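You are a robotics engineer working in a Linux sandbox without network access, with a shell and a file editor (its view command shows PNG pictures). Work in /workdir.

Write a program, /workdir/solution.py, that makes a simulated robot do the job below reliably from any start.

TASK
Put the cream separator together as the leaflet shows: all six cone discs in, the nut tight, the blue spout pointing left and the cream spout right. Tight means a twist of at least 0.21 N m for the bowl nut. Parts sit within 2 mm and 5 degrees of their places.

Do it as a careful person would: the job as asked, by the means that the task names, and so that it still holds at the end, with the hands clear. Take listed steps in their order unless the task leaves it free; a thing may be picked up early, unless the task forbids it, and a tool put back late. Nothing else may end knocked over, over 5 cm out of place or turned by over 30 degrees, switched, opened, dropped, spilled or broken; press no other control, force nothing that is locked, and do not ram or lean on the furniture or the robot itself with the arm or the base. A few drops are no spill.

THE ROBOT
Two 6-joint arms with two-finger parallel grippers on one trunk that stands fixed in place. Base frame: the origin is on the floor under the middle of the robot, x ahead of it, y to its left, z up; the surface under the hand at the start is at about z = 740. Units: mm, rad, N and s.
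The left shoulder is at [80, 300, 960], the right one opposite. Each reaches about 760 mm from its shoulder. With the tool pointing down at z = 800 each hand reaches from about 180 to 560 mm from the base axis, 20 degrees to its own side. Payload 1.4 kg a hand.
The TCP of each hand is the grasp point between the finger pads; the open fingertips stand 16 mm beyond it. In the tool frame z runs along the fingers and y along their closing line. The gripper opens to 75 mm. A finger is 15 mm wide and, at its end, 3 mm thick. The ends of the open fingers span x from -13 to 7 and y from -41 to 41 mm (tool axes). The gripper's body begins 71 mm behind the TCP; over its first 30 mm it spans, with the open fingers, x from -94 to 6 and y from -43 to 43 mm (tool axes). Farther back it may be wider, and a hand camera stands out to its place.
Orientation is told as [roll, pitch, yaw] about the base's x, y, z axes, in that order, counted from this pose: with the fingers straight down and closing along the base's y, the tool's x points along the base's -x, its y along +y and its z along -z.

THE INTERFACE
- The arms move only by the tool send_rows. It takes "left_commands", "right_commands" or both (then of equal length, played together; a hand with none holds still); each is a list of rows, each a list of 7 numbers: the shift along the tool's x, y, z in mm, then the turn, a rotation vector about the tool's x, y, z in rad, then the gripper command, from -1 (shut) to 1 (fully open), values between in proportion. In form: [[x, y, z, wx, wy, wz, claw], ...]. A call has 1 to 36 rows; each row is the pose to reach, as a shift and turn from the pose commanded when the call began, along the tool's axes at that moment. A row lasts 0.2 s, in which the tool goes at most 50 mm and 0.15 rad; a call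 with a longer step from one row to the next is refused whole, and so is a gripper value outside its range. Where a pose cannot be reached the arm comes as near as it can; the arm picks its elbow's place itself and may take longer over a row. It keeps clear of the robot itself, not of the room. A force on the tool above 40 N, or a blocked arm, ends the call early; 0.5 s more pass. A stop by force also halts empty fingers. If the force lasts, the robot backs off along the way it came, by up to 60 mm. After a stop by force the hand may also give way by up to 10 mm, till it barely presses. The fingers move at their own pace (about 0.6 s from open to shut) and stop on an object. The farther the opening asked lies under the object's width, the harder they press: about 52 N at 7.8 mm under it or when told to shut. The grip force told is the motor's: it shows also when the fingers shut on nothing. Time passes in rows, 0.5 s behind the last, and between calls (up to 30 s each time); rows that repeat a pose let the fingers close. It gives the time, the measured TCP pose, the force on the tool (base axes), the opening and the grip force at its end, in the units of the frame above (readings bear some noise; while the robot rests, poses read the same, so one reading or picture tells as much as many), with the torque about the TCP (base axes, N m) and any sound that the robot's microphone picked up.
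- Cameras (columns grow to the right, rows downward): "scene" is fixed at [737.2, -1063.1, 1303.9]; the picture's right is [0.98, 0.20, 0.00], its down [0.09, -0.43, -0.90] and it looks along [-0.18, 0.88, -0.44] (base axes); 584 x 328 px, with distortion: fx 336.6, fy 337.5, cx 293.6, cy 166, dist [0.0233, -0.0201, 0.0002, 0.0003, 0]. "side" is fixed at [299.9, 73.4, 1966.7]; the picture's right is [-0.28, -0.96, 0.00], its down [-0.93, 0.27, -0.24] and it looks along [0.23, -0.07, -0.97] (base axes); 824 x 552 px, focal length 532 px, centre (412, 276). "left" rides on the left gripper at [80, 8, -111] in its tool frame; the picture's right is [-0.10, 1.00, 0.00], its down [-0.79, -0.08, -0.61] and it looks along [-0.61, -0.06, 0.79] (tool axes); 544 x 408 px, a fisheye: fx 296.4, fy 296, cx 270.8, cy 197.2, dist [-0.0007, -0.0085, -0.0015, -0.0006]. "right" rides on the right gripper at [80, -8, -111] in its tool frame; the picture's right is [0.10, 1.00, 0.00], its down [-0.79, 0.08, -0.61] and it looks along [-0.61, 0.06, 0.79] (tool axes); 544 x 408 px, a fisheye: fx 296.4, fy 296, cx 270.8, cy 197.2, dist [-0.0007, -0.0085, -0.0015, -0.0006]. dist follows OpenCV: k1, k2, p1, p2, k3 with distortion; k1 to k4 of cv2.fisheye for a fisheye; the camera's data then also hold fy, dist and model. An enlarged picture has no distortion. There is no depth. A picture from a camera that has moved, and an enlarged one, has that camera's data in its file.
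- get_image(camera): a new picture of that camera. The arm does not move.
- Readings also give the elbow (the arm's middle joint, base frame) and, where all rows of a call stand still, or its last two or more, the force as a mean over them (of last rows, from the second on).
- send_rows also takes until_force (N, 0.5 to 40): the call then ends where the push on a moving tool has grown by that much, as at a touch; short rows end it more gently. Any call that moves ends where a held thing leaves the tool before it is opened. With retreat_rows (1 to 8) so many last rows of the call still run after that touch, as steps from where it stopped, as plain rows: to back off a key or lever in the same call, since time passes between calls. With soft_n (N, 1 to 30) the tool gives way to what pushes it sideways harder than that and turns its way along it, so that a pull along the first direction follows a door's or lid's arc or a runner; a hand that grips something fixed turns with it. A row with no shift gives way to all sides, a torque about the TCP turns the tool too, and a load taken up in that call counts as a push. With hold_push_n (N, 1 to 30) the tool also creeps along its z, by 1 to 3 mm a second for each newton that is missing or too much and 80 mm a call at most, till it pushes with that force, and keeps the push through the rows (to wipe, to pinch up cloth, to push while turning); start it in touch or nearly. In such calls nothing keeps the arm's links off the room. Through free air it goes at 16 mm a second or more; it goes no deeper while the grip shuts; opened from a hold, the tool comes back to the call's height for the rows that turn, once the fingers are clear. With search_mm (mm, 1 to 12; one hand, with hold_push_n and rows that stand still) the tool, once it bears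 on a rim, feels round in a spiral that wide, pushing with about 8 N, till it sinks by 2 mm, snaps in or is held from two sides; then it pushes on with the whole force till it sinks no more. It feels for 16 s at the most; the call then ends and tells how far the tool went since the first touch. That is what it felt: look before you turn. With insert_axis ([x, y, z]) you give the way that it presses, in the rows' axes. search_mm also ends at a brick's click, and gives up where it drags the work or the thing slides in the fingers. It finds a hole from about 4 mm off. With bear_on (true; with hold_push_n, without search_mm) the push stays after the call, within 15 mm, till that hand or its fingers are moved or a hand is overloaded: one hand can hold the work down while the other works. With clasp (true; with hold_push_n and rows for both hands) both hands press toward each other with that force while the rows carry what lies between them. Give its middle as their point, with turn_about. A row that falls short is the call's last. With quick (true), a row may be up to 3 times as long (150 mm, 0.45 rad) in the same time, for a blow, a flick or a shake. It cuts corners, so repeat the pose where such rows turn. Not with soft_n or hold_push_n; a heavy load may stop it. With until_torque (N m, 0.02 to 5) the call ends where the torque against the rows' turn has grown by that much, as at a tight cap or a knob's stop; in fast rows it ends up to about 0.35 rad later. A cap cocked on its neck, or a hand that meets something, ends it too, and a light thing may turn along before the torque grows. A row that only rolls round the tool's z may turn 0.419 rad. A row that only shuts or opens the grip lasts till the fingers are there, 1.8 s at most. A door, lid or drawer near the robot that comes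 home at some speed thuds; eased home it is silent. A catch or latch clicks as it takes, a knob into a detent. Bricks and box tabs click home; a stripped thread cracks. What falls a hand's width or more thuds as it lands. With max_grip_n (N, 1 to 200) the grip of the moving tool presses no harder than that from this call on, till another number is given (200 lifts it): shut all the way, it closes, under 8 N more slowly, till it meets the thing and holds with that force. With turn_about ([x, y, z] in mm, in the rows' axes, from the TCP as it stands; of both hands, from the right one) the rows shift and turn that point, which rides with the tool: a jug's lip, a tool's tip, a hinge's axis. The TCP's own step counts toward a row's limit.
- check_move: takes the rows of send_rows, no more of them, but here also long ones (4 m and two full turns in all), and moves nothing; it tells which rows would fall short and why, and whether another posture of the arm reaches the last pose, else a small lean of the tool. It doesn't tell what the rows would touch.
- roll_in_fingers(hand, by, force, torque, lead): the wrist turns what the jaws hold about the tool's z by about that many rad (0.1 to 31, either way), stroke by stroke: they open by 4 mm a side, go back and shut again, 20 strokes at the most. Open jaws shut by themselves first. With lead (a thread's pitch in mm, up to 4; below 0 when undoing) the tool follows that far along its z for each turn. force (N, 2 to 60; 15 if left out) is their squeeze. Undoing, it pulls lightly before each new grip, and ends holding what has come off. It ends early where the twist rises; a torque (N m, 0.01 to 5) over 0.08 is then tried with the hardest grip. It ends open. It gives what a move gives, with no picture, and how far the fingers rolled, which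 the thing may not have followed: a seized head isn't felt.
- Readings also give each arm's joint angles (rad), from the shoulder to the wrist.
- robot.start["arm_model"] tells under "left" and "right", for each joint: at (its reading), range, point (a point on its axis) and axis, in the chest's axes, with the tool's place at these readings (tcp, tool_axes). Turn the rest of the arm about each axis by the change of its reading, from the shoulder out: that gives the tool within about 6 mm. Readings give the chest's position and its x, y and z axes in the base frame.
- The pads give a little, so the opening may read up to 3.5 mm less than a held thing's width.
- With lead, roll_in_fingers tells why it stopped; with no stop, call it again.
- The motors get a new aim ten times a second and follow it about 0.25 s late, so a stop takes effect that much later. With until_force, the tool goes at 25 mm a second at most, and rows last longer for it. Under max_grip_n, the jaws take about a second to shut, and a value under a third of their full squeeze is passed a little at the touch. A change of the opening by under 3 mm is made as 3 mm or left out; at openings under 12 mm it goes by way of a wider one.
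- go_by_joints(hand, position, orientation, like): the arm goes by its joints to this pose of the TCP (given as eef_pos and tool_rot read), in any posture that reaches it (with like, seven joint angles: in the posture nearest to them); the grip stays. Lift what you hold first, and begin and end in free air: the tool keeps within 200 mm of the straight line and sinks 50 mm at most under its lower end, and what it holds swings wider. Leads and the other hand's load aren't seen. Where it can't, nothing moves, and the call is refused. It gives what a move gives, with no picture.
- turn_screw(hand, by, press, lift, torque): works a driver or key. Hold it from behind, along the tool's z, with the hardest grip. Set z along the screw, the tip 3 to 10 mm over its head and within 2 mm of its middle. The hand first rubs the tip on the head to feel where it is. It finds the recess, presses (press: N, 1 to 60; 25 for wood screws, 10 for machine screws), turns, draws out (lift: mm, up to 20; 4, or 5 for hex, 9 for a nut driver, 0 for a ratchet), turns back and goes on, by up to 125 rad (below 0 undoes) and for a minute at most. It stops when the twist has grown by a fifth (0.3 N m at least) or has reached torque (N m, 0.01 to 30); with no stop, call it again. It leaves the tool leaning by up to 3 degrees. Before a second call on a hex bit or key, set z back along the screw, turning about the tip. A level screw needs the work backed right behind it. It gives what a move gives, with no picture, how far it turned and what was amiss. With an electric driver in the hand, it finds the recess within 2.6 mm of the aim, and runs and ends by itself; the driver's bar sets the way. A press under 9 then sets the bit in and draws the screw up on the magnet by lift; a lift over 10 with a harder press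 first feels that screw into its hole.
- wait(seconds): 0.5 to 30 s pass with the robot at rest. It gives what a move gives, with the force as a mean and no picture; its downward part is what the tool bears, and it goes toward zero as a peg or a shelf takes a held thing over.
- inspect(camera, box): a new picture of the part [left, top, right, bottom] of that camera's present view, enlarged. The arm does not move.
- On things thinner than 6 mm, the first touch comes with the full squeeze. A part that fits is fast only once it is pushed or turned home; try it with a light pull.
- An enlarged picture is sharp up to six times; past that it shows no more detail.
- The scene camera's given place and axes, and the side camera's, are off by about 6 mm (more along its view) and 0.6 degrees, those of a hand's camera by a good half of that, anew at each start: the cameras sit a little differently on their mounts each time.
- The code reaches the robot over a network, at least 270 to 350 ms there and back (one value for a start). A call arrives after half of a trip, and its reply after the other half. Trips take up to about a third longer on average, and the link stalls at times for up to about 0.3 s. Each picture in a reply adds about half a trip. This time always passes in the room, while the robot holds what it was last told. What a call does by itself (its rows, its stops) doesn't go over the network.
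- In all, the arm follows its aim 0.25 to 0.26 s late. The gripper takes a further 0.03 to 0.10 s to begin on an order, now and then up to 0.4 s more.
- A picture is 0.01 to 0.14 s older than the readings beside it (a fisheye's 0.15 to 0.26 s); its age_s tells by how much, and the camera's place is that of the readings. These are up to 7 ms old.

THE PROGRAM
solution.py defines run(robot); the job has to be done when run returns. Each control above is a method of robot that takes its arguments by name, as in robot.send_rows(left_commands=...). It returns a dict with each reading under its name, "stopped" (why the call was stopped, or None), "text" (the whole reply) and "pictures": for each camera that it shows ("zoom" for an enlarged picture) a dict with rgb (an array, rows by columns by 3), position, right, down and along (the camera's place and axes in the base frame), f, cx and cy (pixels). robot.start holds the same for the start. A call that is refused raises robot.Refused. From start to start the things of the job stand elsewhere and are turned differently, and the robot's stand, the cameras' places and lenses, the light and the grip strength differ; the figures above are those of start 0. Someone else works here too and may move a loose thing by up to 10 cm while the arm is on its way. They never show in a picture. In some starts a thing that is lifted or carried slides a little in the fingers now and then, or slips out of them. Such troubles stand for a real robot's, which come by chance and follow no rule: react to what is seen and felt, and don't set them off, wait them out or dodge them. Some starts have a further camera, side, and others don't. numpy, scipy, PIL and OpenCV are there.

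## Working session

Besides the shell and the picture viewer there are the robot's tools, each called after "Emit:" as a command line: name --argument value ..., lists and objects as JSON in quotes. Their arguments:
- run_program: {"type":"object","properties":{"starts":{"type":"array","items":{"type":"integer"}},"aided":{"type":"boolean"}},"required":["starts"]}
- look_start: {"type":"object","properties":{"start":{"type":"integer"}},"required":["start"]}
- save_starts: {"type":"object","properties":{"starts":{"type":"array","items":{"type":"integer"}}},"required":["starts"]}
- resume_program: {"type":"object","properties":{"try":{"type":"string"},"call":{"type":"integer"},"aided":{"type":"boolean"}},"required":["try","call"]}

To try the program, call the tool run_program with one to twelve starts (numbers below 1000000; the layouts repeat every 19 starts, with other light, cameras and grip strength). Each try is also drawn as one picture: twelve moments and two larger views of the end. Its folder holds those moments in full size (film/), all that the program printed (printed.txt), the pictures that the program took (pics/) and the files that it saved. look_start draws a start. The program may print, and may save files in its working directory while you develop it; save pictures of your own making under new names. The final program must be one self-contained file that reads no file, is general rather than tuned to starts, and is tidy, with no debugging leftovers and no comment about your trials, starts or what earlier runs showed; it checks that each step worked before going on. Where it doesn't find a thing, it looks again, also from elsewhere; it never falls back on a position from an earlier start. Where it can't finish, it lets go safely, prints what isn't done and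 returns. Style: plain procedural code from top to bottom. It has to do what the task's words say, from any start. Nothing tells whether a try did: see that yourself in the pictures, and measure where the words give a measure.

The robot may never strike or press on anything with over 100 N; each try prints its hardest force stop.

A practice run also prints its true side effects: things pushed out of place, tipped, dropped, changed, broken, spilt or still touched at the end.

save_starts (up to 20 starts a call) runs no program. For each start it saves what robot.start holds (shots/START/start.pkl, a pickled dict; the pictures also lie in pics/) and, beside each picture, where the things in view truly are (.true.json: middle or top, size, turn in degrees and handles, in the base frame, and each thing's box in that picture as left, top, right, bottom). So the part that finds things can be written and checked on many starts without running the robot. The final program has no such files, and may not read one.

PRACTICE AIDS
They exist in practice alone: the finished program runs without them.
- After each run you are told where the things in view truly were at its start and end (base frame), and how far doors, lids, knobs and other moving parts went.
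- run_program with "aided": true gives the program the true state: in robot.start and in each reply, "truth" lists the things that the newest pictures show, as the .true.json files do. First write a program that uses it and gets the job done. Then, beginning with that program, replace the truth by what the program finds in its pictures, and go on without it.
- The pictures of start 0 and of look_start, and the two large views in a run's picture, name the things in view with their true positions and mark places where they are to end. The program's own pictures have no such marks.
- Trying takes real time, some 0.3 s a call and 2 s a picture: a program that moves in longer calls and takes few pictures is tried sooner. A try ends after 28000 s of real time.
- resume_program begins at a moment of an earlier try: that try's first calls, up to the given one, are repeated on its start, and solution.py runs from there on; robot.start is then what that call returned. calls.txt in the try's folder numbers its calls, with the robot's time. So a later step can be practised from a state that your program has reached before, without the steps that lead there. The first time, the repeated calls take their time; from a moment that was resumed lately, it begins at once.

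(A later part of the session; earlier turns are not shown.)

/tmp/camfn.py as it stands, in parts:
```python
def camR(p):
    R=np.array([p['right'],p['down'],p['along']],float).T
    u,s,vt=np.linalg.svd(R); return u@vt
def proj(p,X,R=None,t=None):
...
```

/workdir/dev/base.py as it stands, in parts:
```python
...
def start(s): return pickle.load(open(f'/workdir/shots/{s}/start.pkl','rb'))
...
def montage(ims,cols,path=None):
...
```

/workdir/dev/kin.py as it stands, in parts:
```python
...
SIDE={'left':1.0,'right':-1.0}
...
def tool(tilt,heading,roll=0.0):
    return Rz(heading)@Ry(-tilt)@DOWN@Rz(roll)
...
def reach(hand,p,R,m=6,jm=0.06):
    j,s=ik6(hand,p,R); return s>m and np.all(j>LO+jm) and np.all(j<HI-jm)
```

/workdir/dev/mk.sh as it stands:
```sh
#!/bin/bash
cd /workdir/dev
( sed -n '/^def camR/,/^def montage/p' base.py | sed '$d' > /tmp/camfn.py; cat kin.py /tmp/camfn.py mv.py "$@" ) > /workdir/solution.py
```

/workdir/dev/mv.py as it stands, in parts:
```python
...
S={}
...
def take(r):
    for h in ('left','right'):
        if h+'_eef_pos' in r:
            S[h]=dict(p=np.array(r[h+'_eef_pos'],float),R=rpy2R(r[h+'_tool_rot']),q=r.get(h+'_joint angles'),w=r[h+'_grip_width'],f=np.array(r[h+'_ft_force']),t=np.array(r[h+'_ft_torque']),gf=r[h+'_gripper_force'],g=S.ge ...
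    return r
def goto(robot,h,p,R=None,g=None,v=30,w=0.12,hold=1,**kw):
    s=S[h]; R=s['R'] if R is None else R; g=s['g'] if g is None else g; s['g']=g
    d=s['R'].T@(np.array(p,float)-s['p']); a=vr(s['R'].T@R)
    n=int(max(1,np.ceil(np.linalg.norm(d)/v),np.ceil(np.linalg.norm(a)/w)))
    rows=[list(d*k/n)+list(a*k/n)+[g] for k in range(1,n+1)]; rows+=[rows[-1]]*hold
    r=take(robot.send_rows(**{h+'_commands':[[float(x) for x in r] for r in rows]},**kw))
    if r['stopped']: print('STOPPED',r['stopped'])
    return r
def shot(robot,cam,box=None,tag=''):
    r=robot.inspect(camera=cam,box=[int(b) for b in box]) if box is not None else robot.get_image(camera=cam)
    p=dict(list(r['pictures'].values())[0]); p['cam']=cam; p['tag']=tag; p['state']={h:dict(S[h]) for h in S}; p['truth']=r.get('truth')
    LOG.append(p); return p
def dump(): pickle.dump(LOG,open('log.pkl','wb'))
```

Emit:
run_program --starts '[0]' --aided true

```text
start 0: the program ran to its end; ended at 55 s after 50 calls; force stops 0; side effects: none; picture: runs/008_start0/film.png
truly, at the start (base frame, mm): sealing ring middle [395.0, 323.0, 762.0], turned -91.0 degrees; cone disc middle [394.0, 235.0, 769.0], turned -91.0 degrees; cone disc middle [393.0, 147.0, 769.0], turned -91.0 degrees; cone disc middle [392.0, 59.0, 769.0], turned -91.0 degrees; cone disc middle [485.0, 322.0, 769.0], turned -91.0 degrees; cone disc middle [484.0, 234.0, 769.0], turned -91.0 degrees; cone disc middle [483.0, 146.0, 769.0], turned -91.0 degrees; necked disc middle [482.0, 58.0, 778.0], turned -91.0 degrees; bowl hood middle [479.0, -68.0, 773.0], turned -83.0 degrees; milk spout middle [646.0, 53.0, 770.0], turned 117.0 degrees; cream spout middle [436.0, -312.0, 761.0], turned -96.0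 degrees; float chamber middle [648.0, -283.0, 768.0], turned 103.0 degrees; float middle [526.0, -559.0, 752.0], turned -35.0 degrees; milk can middle [707.0, -496.0, 783.0], turned -154.0 degrees; bowl nut middle [395.0, -79.0, 746.0], turned -22.0 degrees; peg board middle [439.0, 191.0, 760.0], turned -91.0 degrees
truly, at the end (base frame, mm): sealing ring middle [395.0, 323.0, 762.0], turned -91.0 degrees; cone disc middle [394.0, 235.0, 769.0], turned -91.0 degrees; cone disc middle [393.0, 147.0, 769.0], turned -91.0 degrees; cone disc middle [392.0, 59.0, 769.0], turned -91.0 degrees; cone disc middle [485.0, 322.0, 769.0], turned -91.0 degrees; cone disc middle [484.0, 234.0, 769.0], turned -91.0 degrees; cone disc middle [483.0, 146.0, 769.0], turned -91.0 degrees; necked disc middle [482.0, 58.0, 778.0], turned -91.0 degrees; bowl hood middle [479.0, -68.0, 773.0], turned -83.0 degrees; milk spout middle [646.0, 53.0, 770.0], turned 117.0 degrees; cream spout middle [436.0, -312.0, 761.0], turned -96.0 degrees; float chamber middle [648.0, -283.0, 768.0], turned 103.0 degrees; float middle [526.0, -559.0, 752.0], turned -35.0 degrees; milk can middle [707.0, -496.0, 783.0], turned -154.0 degrees; bowl nut middle [395.0, -79.0, 746.0], turned -22.0 degrees; peg board middle [439.0, 191.0, 760.0], turned -91.0 degrees
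```

```bash
cd /workdir; cat > /tmp/a.py <<'E'
import sys; sys.path.insert(0,'/workdir/dev')
from base import *
L=pickle.load(open('runs/008_start0/log.pkl','rb'))
print([(i,p['cam'],p['tag'],p['rgb'].shape,round(p['state']['right']['w'],1)) for i,p in enumerate(L)])
g=lambda im:(255*(im/255.)**0.6).astype(np.uint8)
montage([g(p['rgb']) for p in L if p['tag']=='grip'],2,'tmp/a.png')
montage([g(p['rgb']) for p in L if p['tag'] in('fingers','')],3,'tmp/b.png')
montage([p['rgb'] for p in L if p['tag'] in('base',)],4,'tmp/c.png')
montage([p['rgb'] for p in L if p['tag'] in('board',)],4,'tmp/d.png')
E
python3 /tmp/a.py
```

```text
[(0, 'scene', 'grip', (327, 584, 3), 74.9), (1, 'side', 'grip', (552, 824, 3), 74.9), (2, 'scene', 'grip', (327, 584, 3), 74.9), (3, 'side', 'grip', (552, 824, 3), 74.9), (4, 'right', 'fingers', (408, 544, 3), 74.9), (5, 'right', '', (544, 544, 3), 74.9), (6, 'right', 'fingers', (408, 544, 3), 55.9), (7, 'right', 'fingers', (408, 544, 3), 38.0), (8, 'right', 'fingers', (408, 544, 3), 19.0), (9, 'right', 'fingers', (408, 544, 3), 0.0), (10, 'right', '', (544, 544, 3), 0.0), (11, 'scene', 'grip', (327, 584, 3), 0.0), (12, 'side', 'grip', (552, 824, 3), 0.0), (13, 'scene', 'grip', (327, 584, 3), 74.9), (14, 'side', 'grip', (552, 824, 3), 74.9), (15, 'right', 'base', (408, 544, 3), 74.9), (16, 'right', 'base', (544, 544, 3), 74.9), (17, 'right', 'base', (408, 544, 3), 74.9), (18, 'right', 'base', (544, 544, 3), 74.9), (19, 'right', 'base', (408, 544, 3), 74.9), (20, 'right', 'base', (544, 544, 3), 74.9), (21, 'right', 'base', (408, 544, 3), 74.9), (22, 'right', 'base', (544, 544, 3), 74.9), (23, 'left', 'board', (408, 544, 3), 74.9), (24, 'left', 'board', (544, 544, 3), 74.9), (25, 'left', 'board', (408, 544, 3), 74.9), (26, 'left', 'board', (544, 544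, 3), 74.9), (27, 'left', 'board', (408, 544, 3), 74.9), (28, 'left', 'board', (544, 544, 3), 74.9), (29, 'left', 'board', (408, 544, 3), 74.9), (30, 'left', 'board', (544, 544, 3), 74.9)]
```

View /workdir/tmp/a.png

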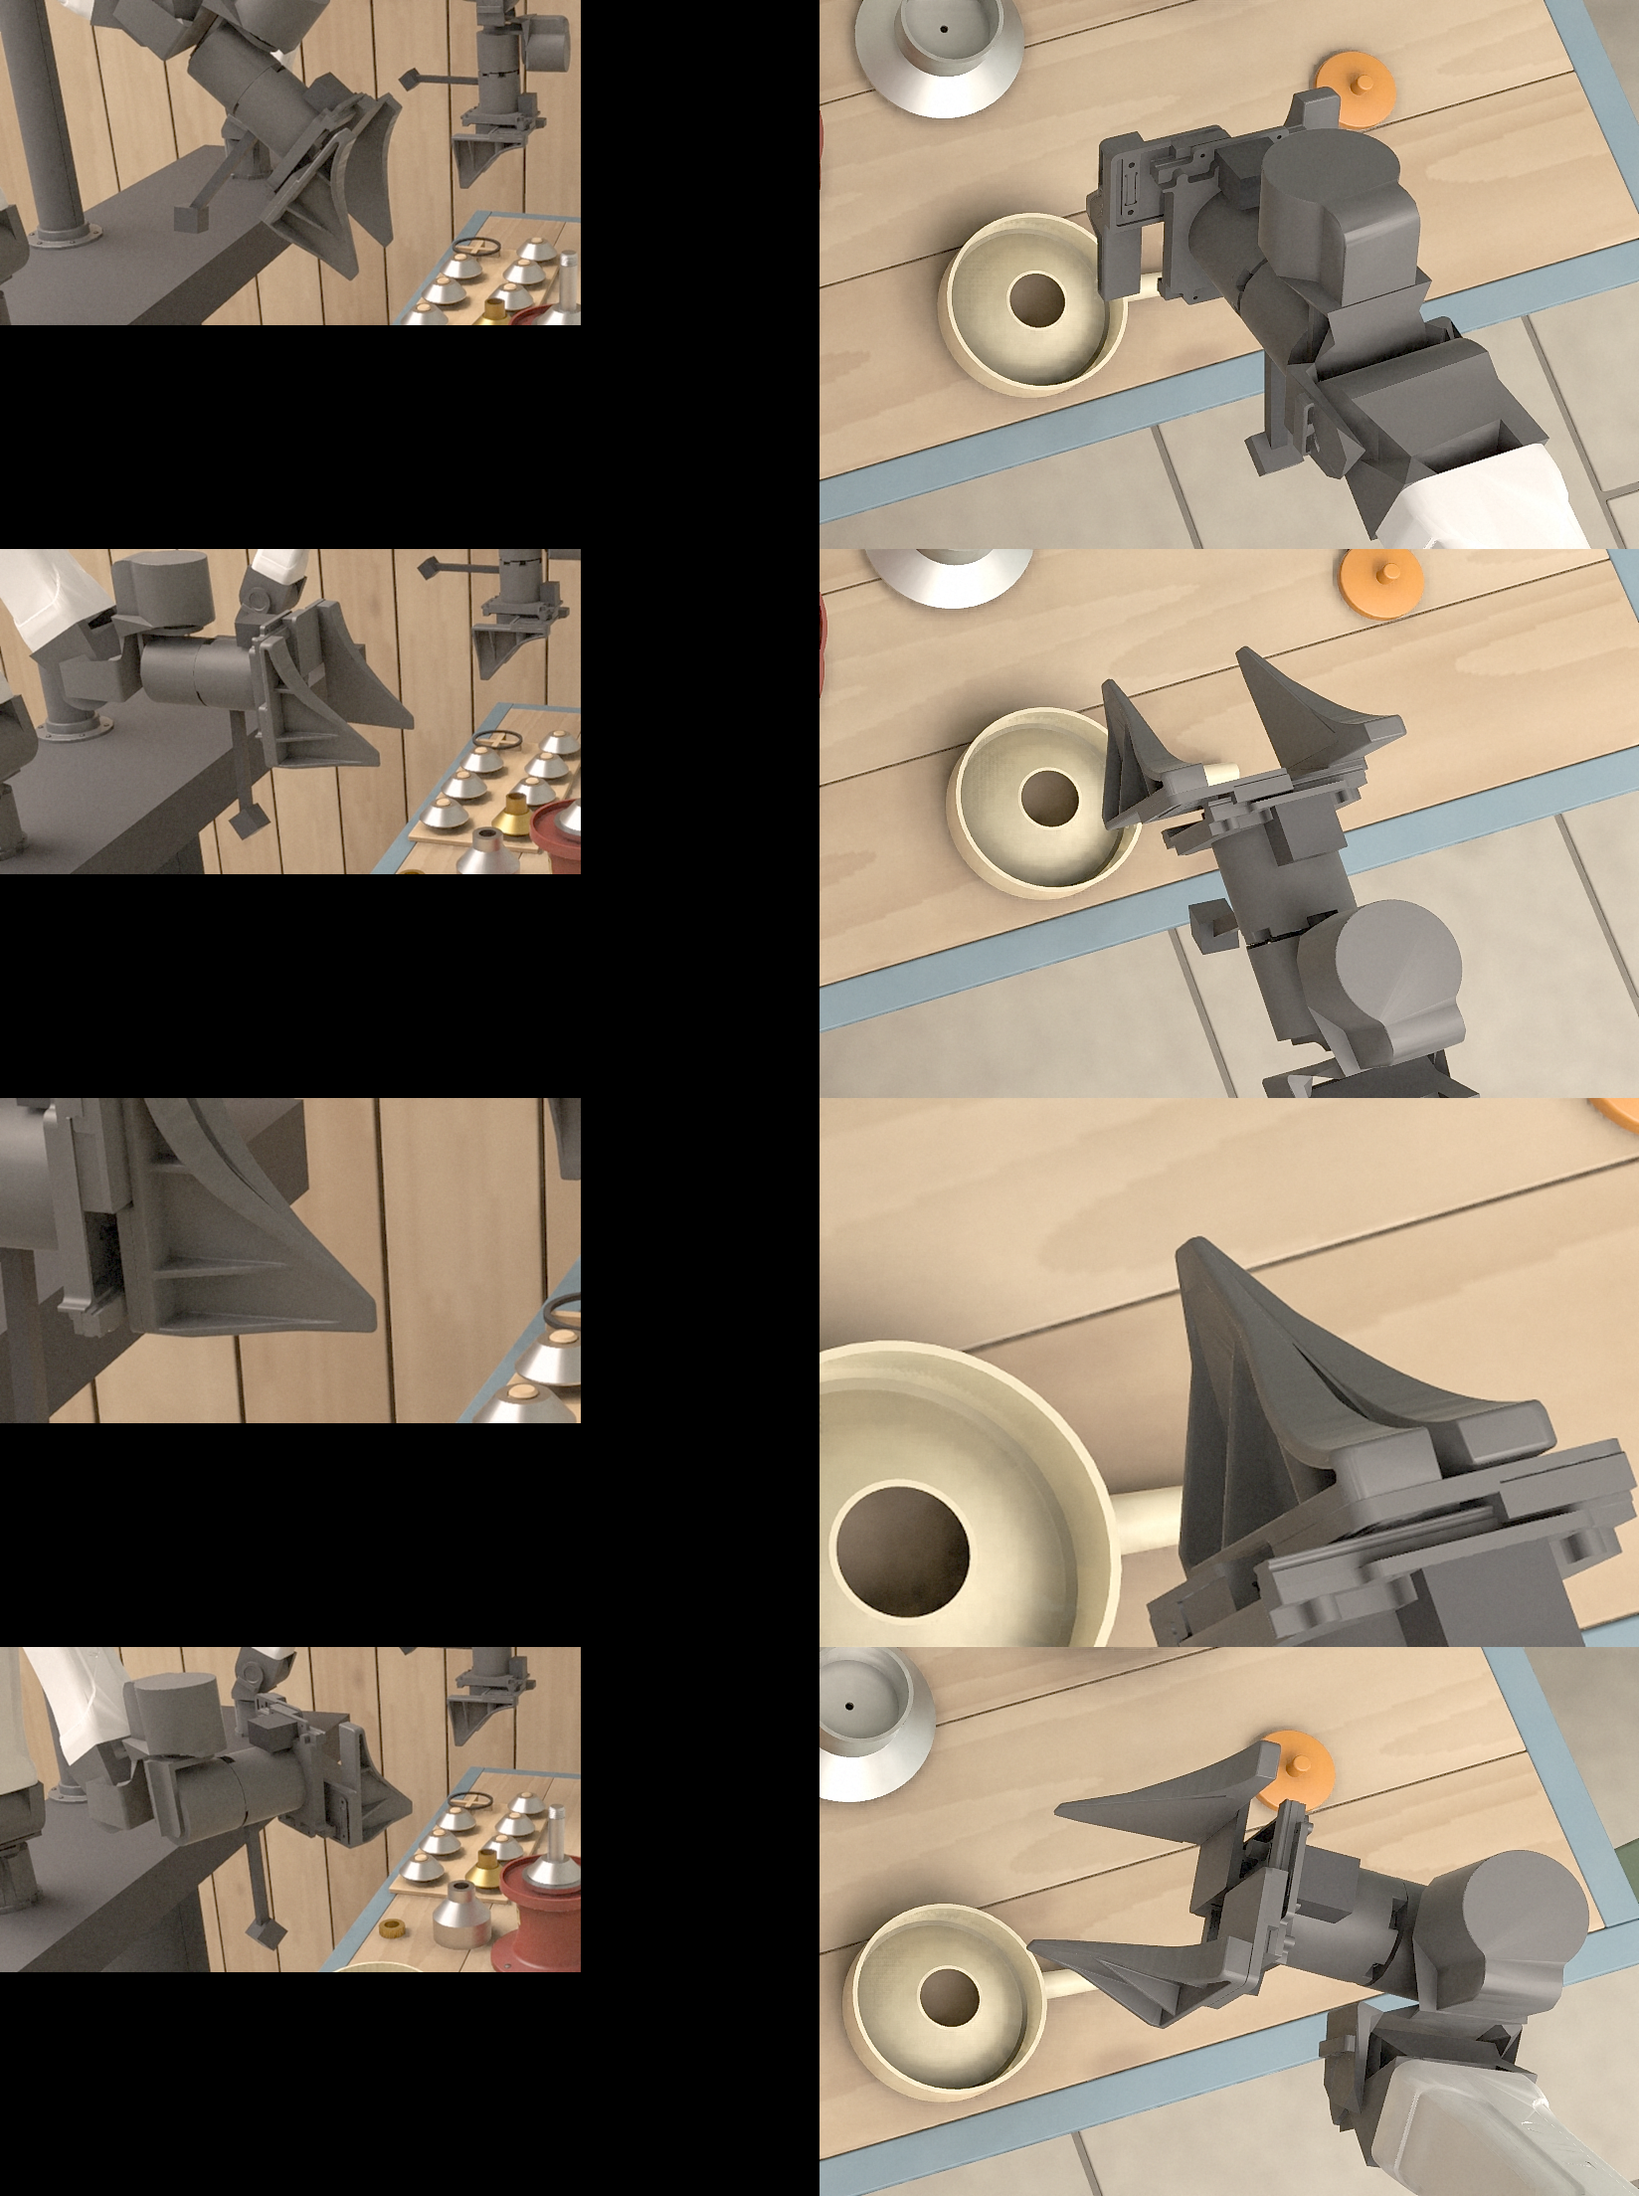

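View /workdir/tmp/b.png

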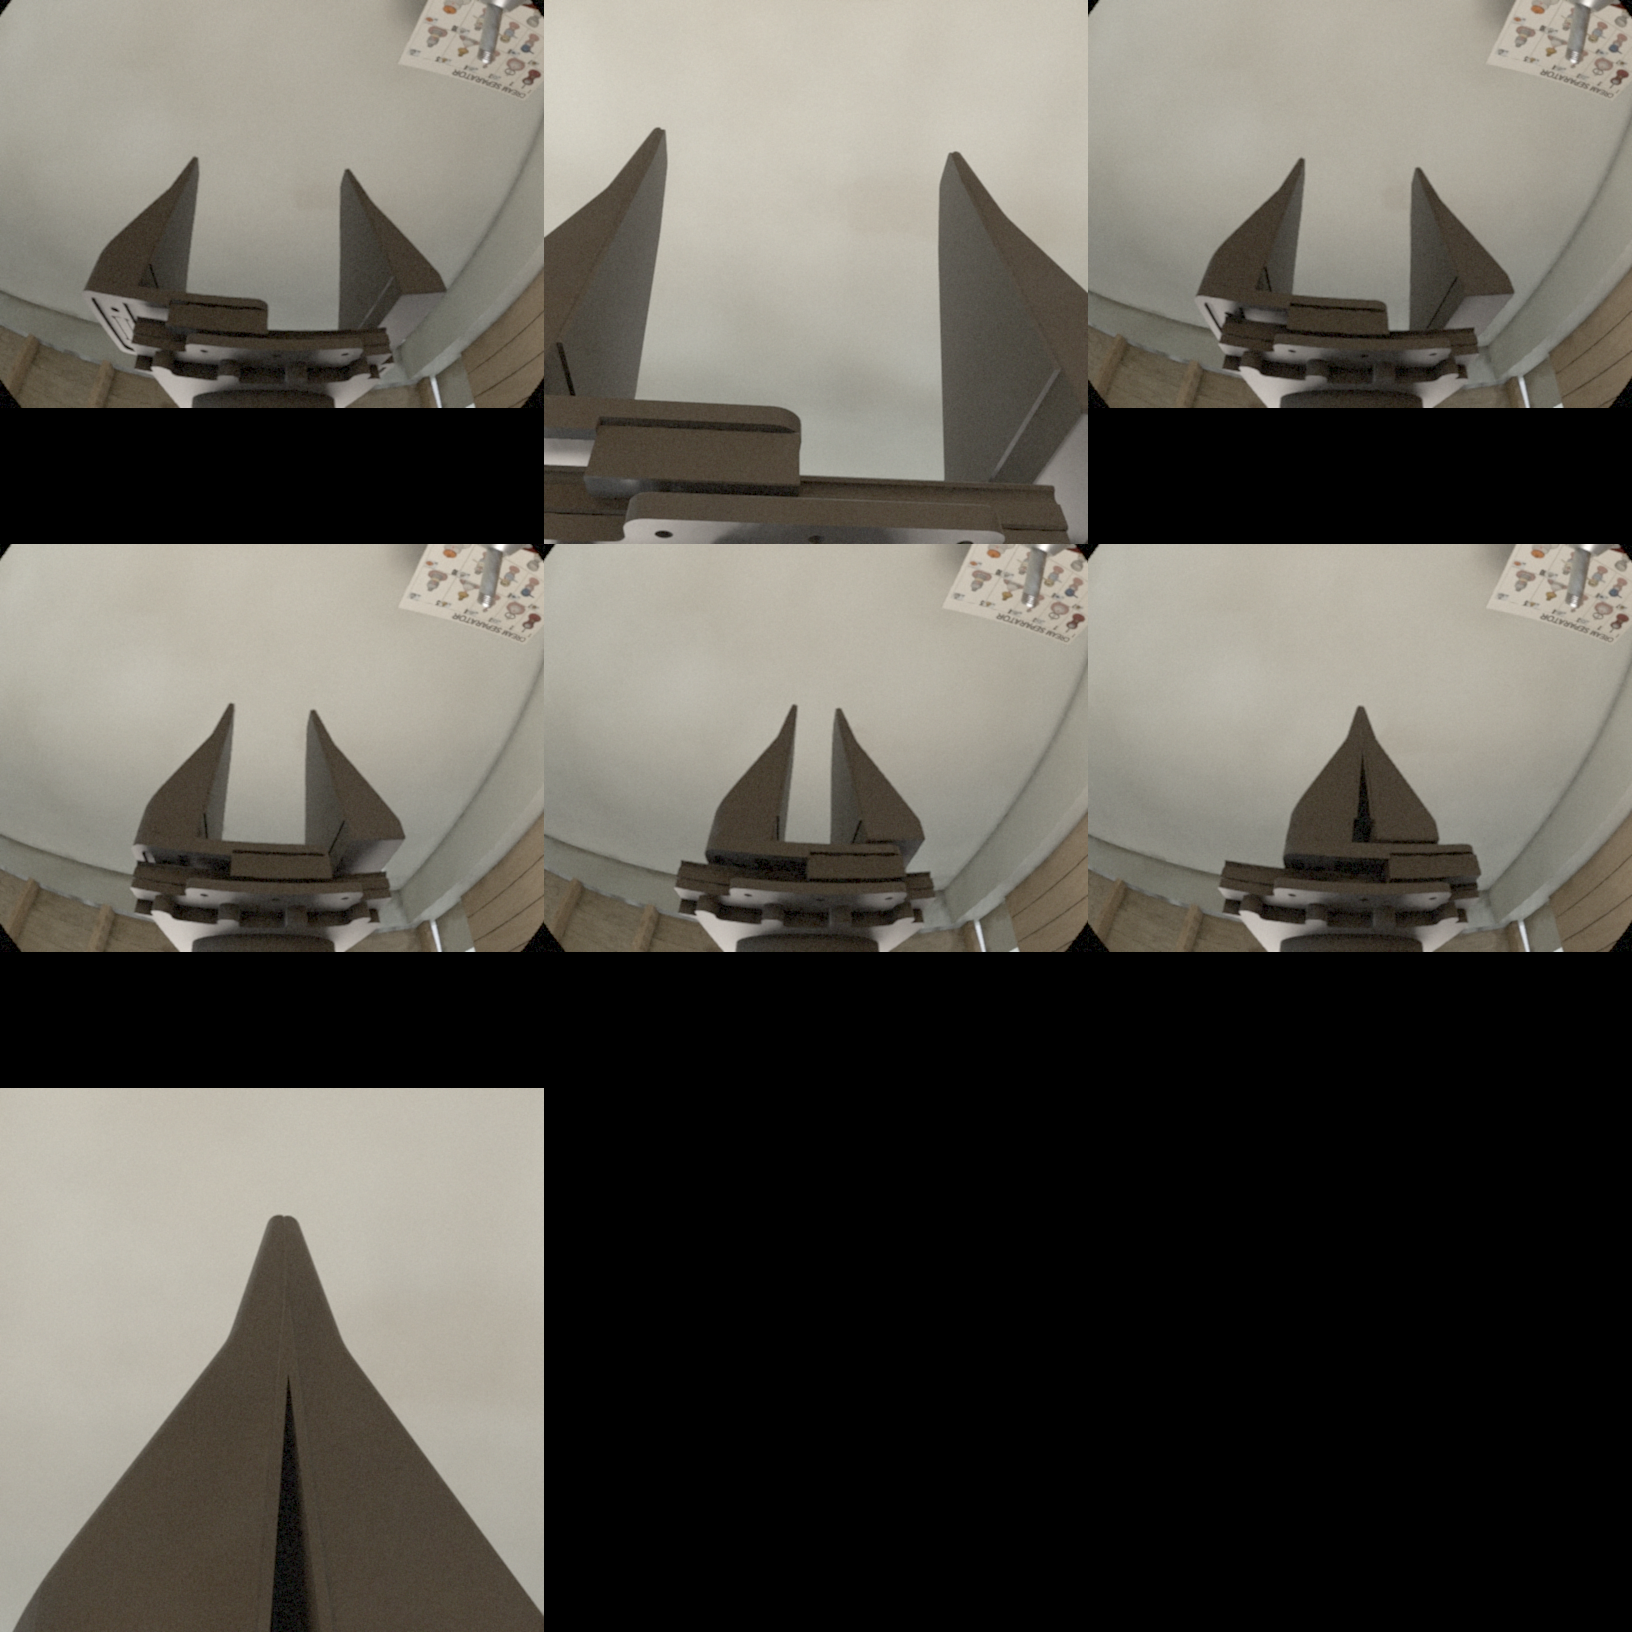

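View /workdir/tmp/c.png

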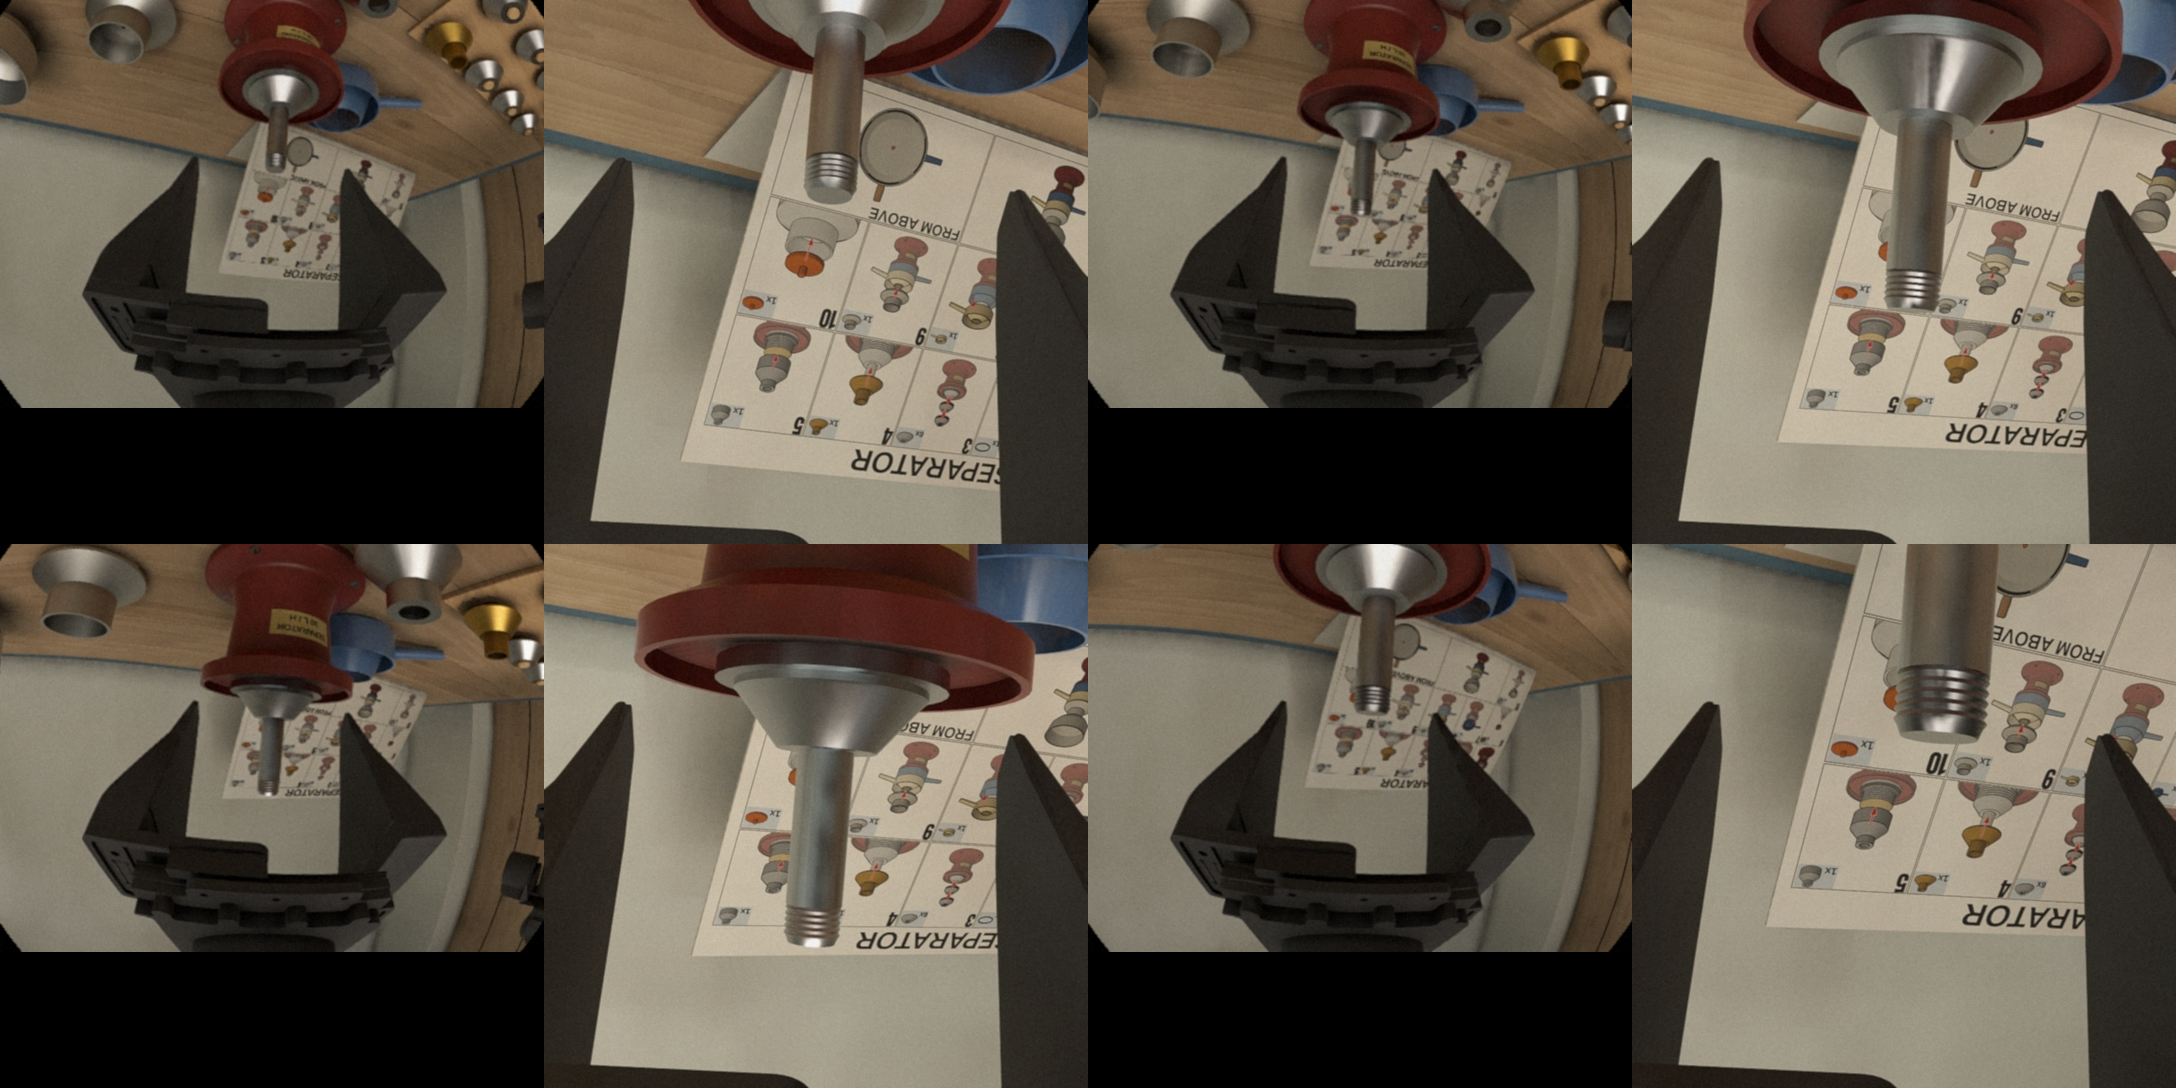

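View /workdir/tmp/d.png

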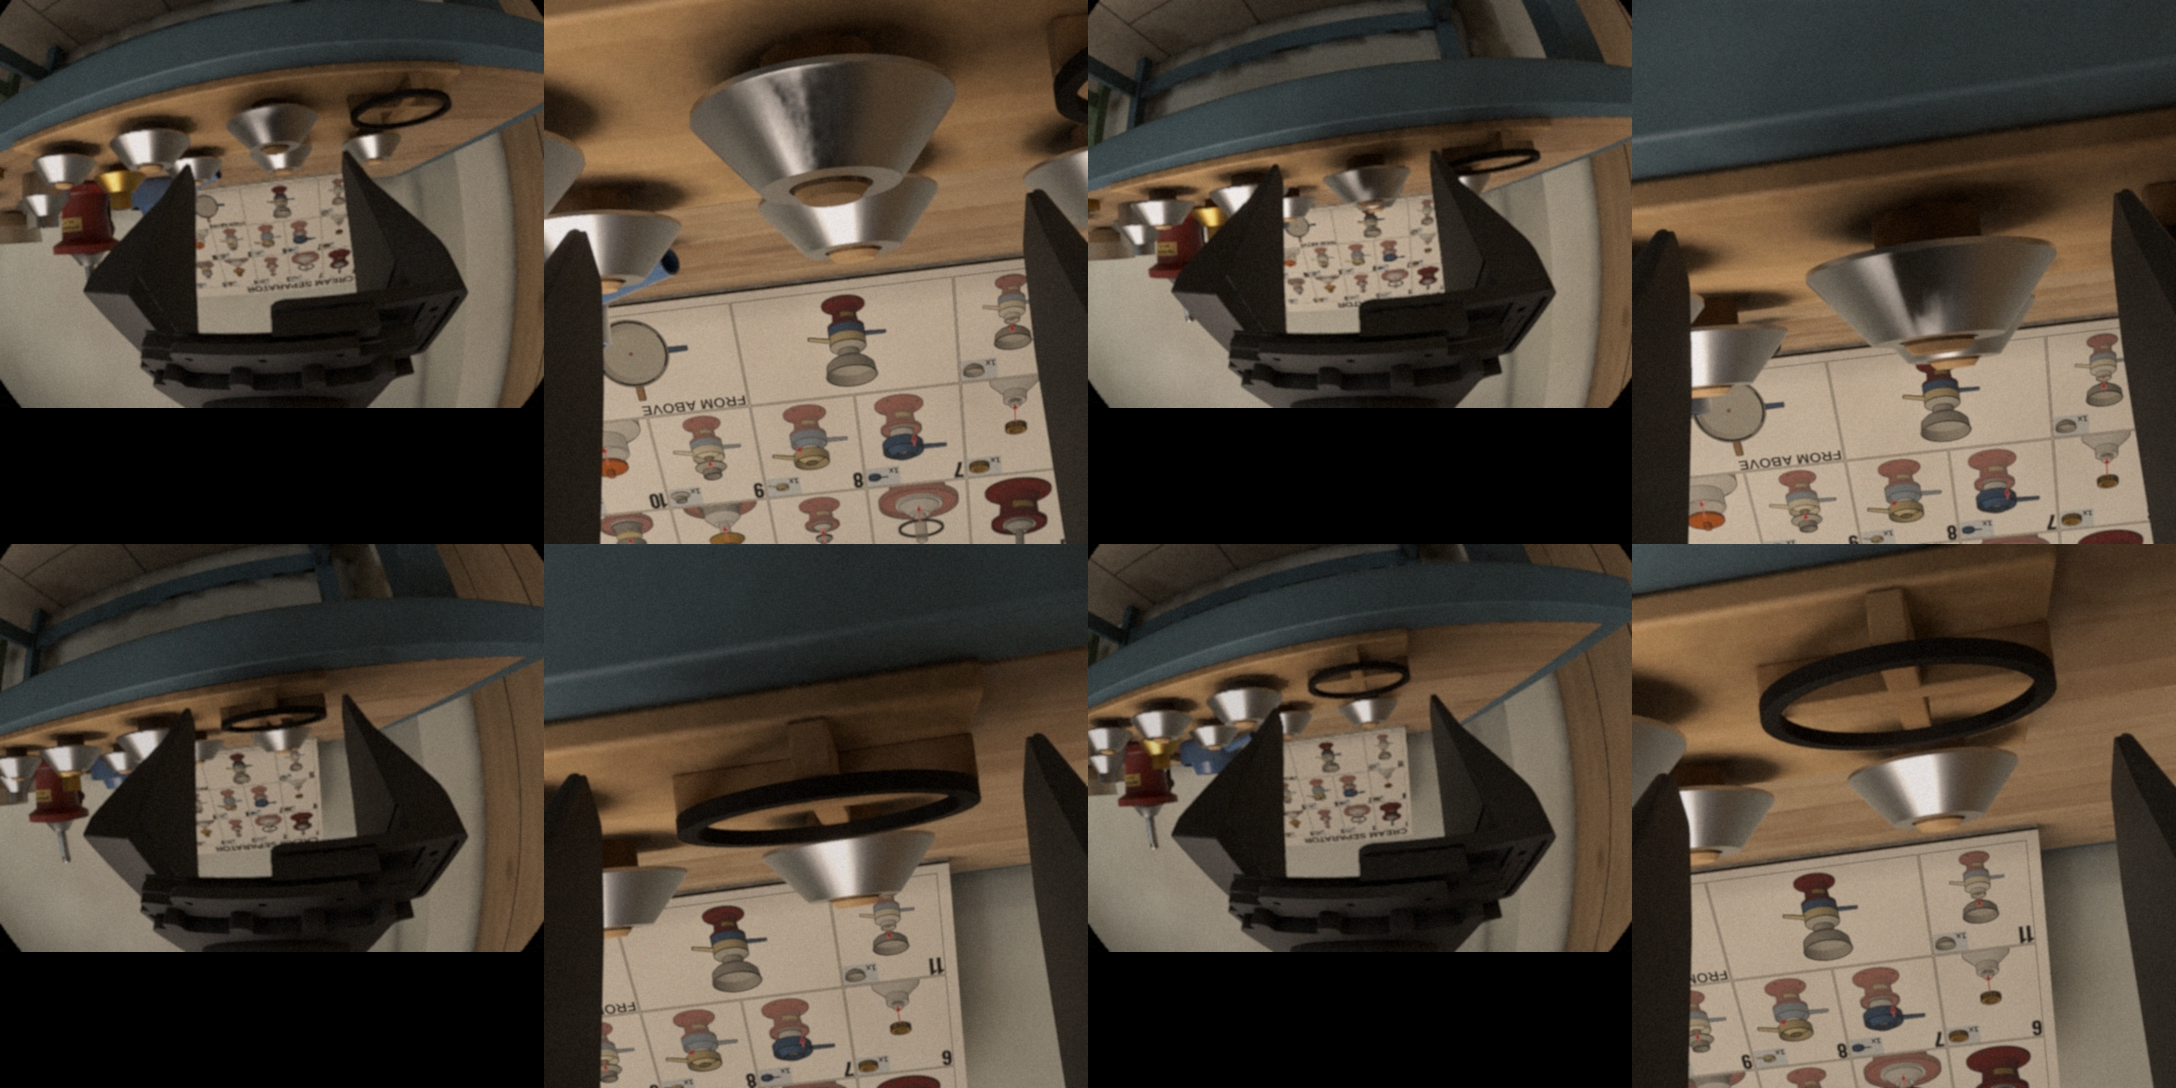

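```bash
cd /workdir; cat > dev/t2.py <<'E'
D=np.radians
MOUNT={}
def look(robot,h,X,dist,dep,hd,size,tag,full=True):
    X=np.array(X,float); th=D(90-dep-20.7); R=tool(th,hd)
    d=np.array([np.cos(hd)*np.cos(D(dep)),np.sin(hd)*np.cos(D(dep)),-np.sin(D(dep))])
    p=X-d*dist-R@MOUNT[h][0]
    if not reach(h,p,R): print('unreachable',tag,p); return
    z=max(p[2],S[h]['p'][2],960)
    if S[h]['p'][2]<z-5: goto(robot,h,[*S[h]['p'][:2],z],v=45,hold=0)
    goto(robot,h,[p[0],p[1],z],R,v=45,hold=0)
    goto(robot,h,p,R,hold=2)
    q=shot(robot,h,tag=tag); c=proj(q,X); r=size/dist*296+22
    shot(robot,h,[max(0,c[0]-r),max(0,c[1]-r),min(544,c[0]+r),c[1]+r],tag)
def run(robot):
    take(robot.start)
    for h in SIDE:
        p=robot.start['pictures'][h]; MOUNT[h]=(S[h]['R'].T@(p['position']-S[h]['p']),S[h]['R'].T@camR(p)); print(h,MOUNT[h])
    T={t['name']:t for t in robot.start['truth']}
    def hd(h,X): return np.arctan2(X[1]-300*SIDE[h],X[0]-60)
    for n,h,size,dist,off in (('float','right',32,230,0),('milk can','right',95,380,0),('float chamber','right',65,300,-8),('cream spout','right',100,290,0),('bowl nut','right',18,210,0),('bowl hood','right',45,250,0),('necked disc','left',35,240,0),('milk spout','left',105,330,0),('sealing ring','left',40,220,0)):
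        X=np.array(T[n]['centre'])
        if n=='milk spout': X=X+[17,-33,0]
        for dep in (20,60):
            look(robot,h,X,dist,dep,hd(h,X)+D(off),size,n)
        if n=='bowl hood':
            for dep,a in ((10,0),(30,-10),(55,0)):
                X=np.array([597,-104,830]); look(robot,h,X,330,dep,hd(h,X)+D(a),95,'base')
            goto(robot,'right',[400,-300,1000],tool(D(20),0))
    dump()
E
dev/mk.sh t2.py
```

```text
(no output)
```

Emit:
run_program --starts '[0]' --aided true

```text
start 0: the program ran to its end; ended at 104 s after 81 calls; force stops 0; side effects: none; picture: runs/009_start0/film.png
truly, at the start (base frame, mm): sealing ring middle [395.0, 323.0, 762.0], turned -91.0 degrees; cone disc middle [394.0, 235.0, 769.0], turned -91.0 degrees; cone disc middle [393.0, 147.0, 769.0], turned -91.0 degrees; cone disc middle [392.0, 59.0, 769.0], turned -91.0 degrees; cone disc middle [485.0, 322.0, 769.0], turned -91.0 degrees; cone disc middle [484.0, 234.0, 769.0], turned -91.0 degrees; cone disc middle [483.0, 146.0, 769.0], turned -91.0 degrees; necked disc middle [482.0, 58.0, 778.0], turned -91.0 degrees; bowl hood middle [479.0, -68.0, 773.0], turned -83.0 degrees; milk spout middle [646.0, 53.0, 770.0], turned 117.0 degrees; cream spout middle [436.0, -312.0, 761.0], turned -96.0 degrees; float chamber middle [648.0, -283.0, 768.0], turned 103.0 degrees; float middle [526.0, -559.0, 752.0], turned -35.0 degrees; milk can middle [707.0, -496.0, 783.0], turned -154.0 degrees; bowl nut middle [395.0, -79.0, 746.0], turned -22.0 degrees; peg board middle [439.0, 191.0, 760.0], turned -91.0 degrees
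truly, at the end (base frame, mm): sealing ring middle [395.0, 323.0, 762.0], turned -91.0 degrees; cone disc middle [394.0, 235.0, 769.0], turned -91.0 degrees; cone disc middle [393.0, 147.0, 769.0], turned -91.0 degrees; cone disc middle [392.0, 59.0, 769.0], turned -91.0 degrees; cone disc middle [485.0, 322.0, 769.0], turned -91.0 degrees; cone disc middle [484.0, 234.0, 769.0], turned -91.0 degrees; cone disc middle [483.0, 146.0, 769.0], turned -91.0 degrees; necked disc middle [482.0, 58.0, 778.0], turned -91.0 degrees; bowl hood middle [479.0, -68.0, 773.0], turned -83.0 degrees; milk spout middle [646.0, 53.0, 770.0], turned 117.0 degrees; cream spout middle [436.0, -312.0, 761.0], turned -96.0 degrees; float chamber middle [648.0, -283.0, 768.0], turned 103.0 degrees; float middle [526.0, -559.0, 752.0], turned -35.0 degrees; milk can middle [707.0, -496.0, 783.0], turned -154.0 degrees; bowl nut middle [395.0, -79.0, 746.0], turned -22.0 degrees; peg board middle [439.0, 191.0, 760.0], turned -91.0 degrees
left (array([  81.57857778,    6.29267691, -110.88245066]), array([[-9.66896426e-02, -7.86903100e-01, -6.09454366e-01],
       [ 9.95314528e-01, -7.66405971e-02, -5.89508986e-02],
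       [-3.20301709e-04, -6.12298726e-01,  7.90626440e-01]]))
right (array([  81.6       ,   -8.14930004, -110.82494714]), array([[ 9.83194484e-02, -7.86522038e-01, -6.09685468e-01],
       [ 9.95154587e-01,  7.81969479e-02,  5.96035647e-02],
       [ 7.96025655e-04, -6.12591480e-01,  7.90399294e-01]]))
unreachable float [ 515.48188748 -543.83068811  855.00448207]
unreachable milk can [ 621.73253914 -461.65433617 1015.90829263]
unreachable float chamber [ 597.65337808 -269.20307722  931.62626033]
unreachable base [ 516.39209747 -124.74598216 1013.08417684]
unreachable milk spout [599.96733292  42.33091    959.54681285]
```

```bash
cd /workdir; cat > /tmp/a.py <<'E'
import sys; sys.path.insert(0,'/workdir/dev')
from base import *
L=pickle.load(open('runs/009_start0/log.pkl','rb'))
print([(i,p['tag']) for i,p in enumerate(L) if i%2])
montage([cv2.resize(p['rgb'][::-1,::-1],(380,380),interpolation=cv2.INTER_AREA) for p in L[1::2]],4,'tmp/a.png')
E
python3 /tmp/a.py
```

```text
[(1, 'float'), (3, 'milk can'), (5, 'float chamber'), (7, 'cream spout'), (9, 'cream spout'), (11, 'bowl nut'), (13, 'bowl nut'), (15, 'bowl hood'), (17, 'bowl hood'), (19, 'base'), (21, 'base'), (23, 'necked disc'), (25, 'necked disc'), (27, 'milk spout'), (29, 'sealing ring'), (31, 'sealing ring')]
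```

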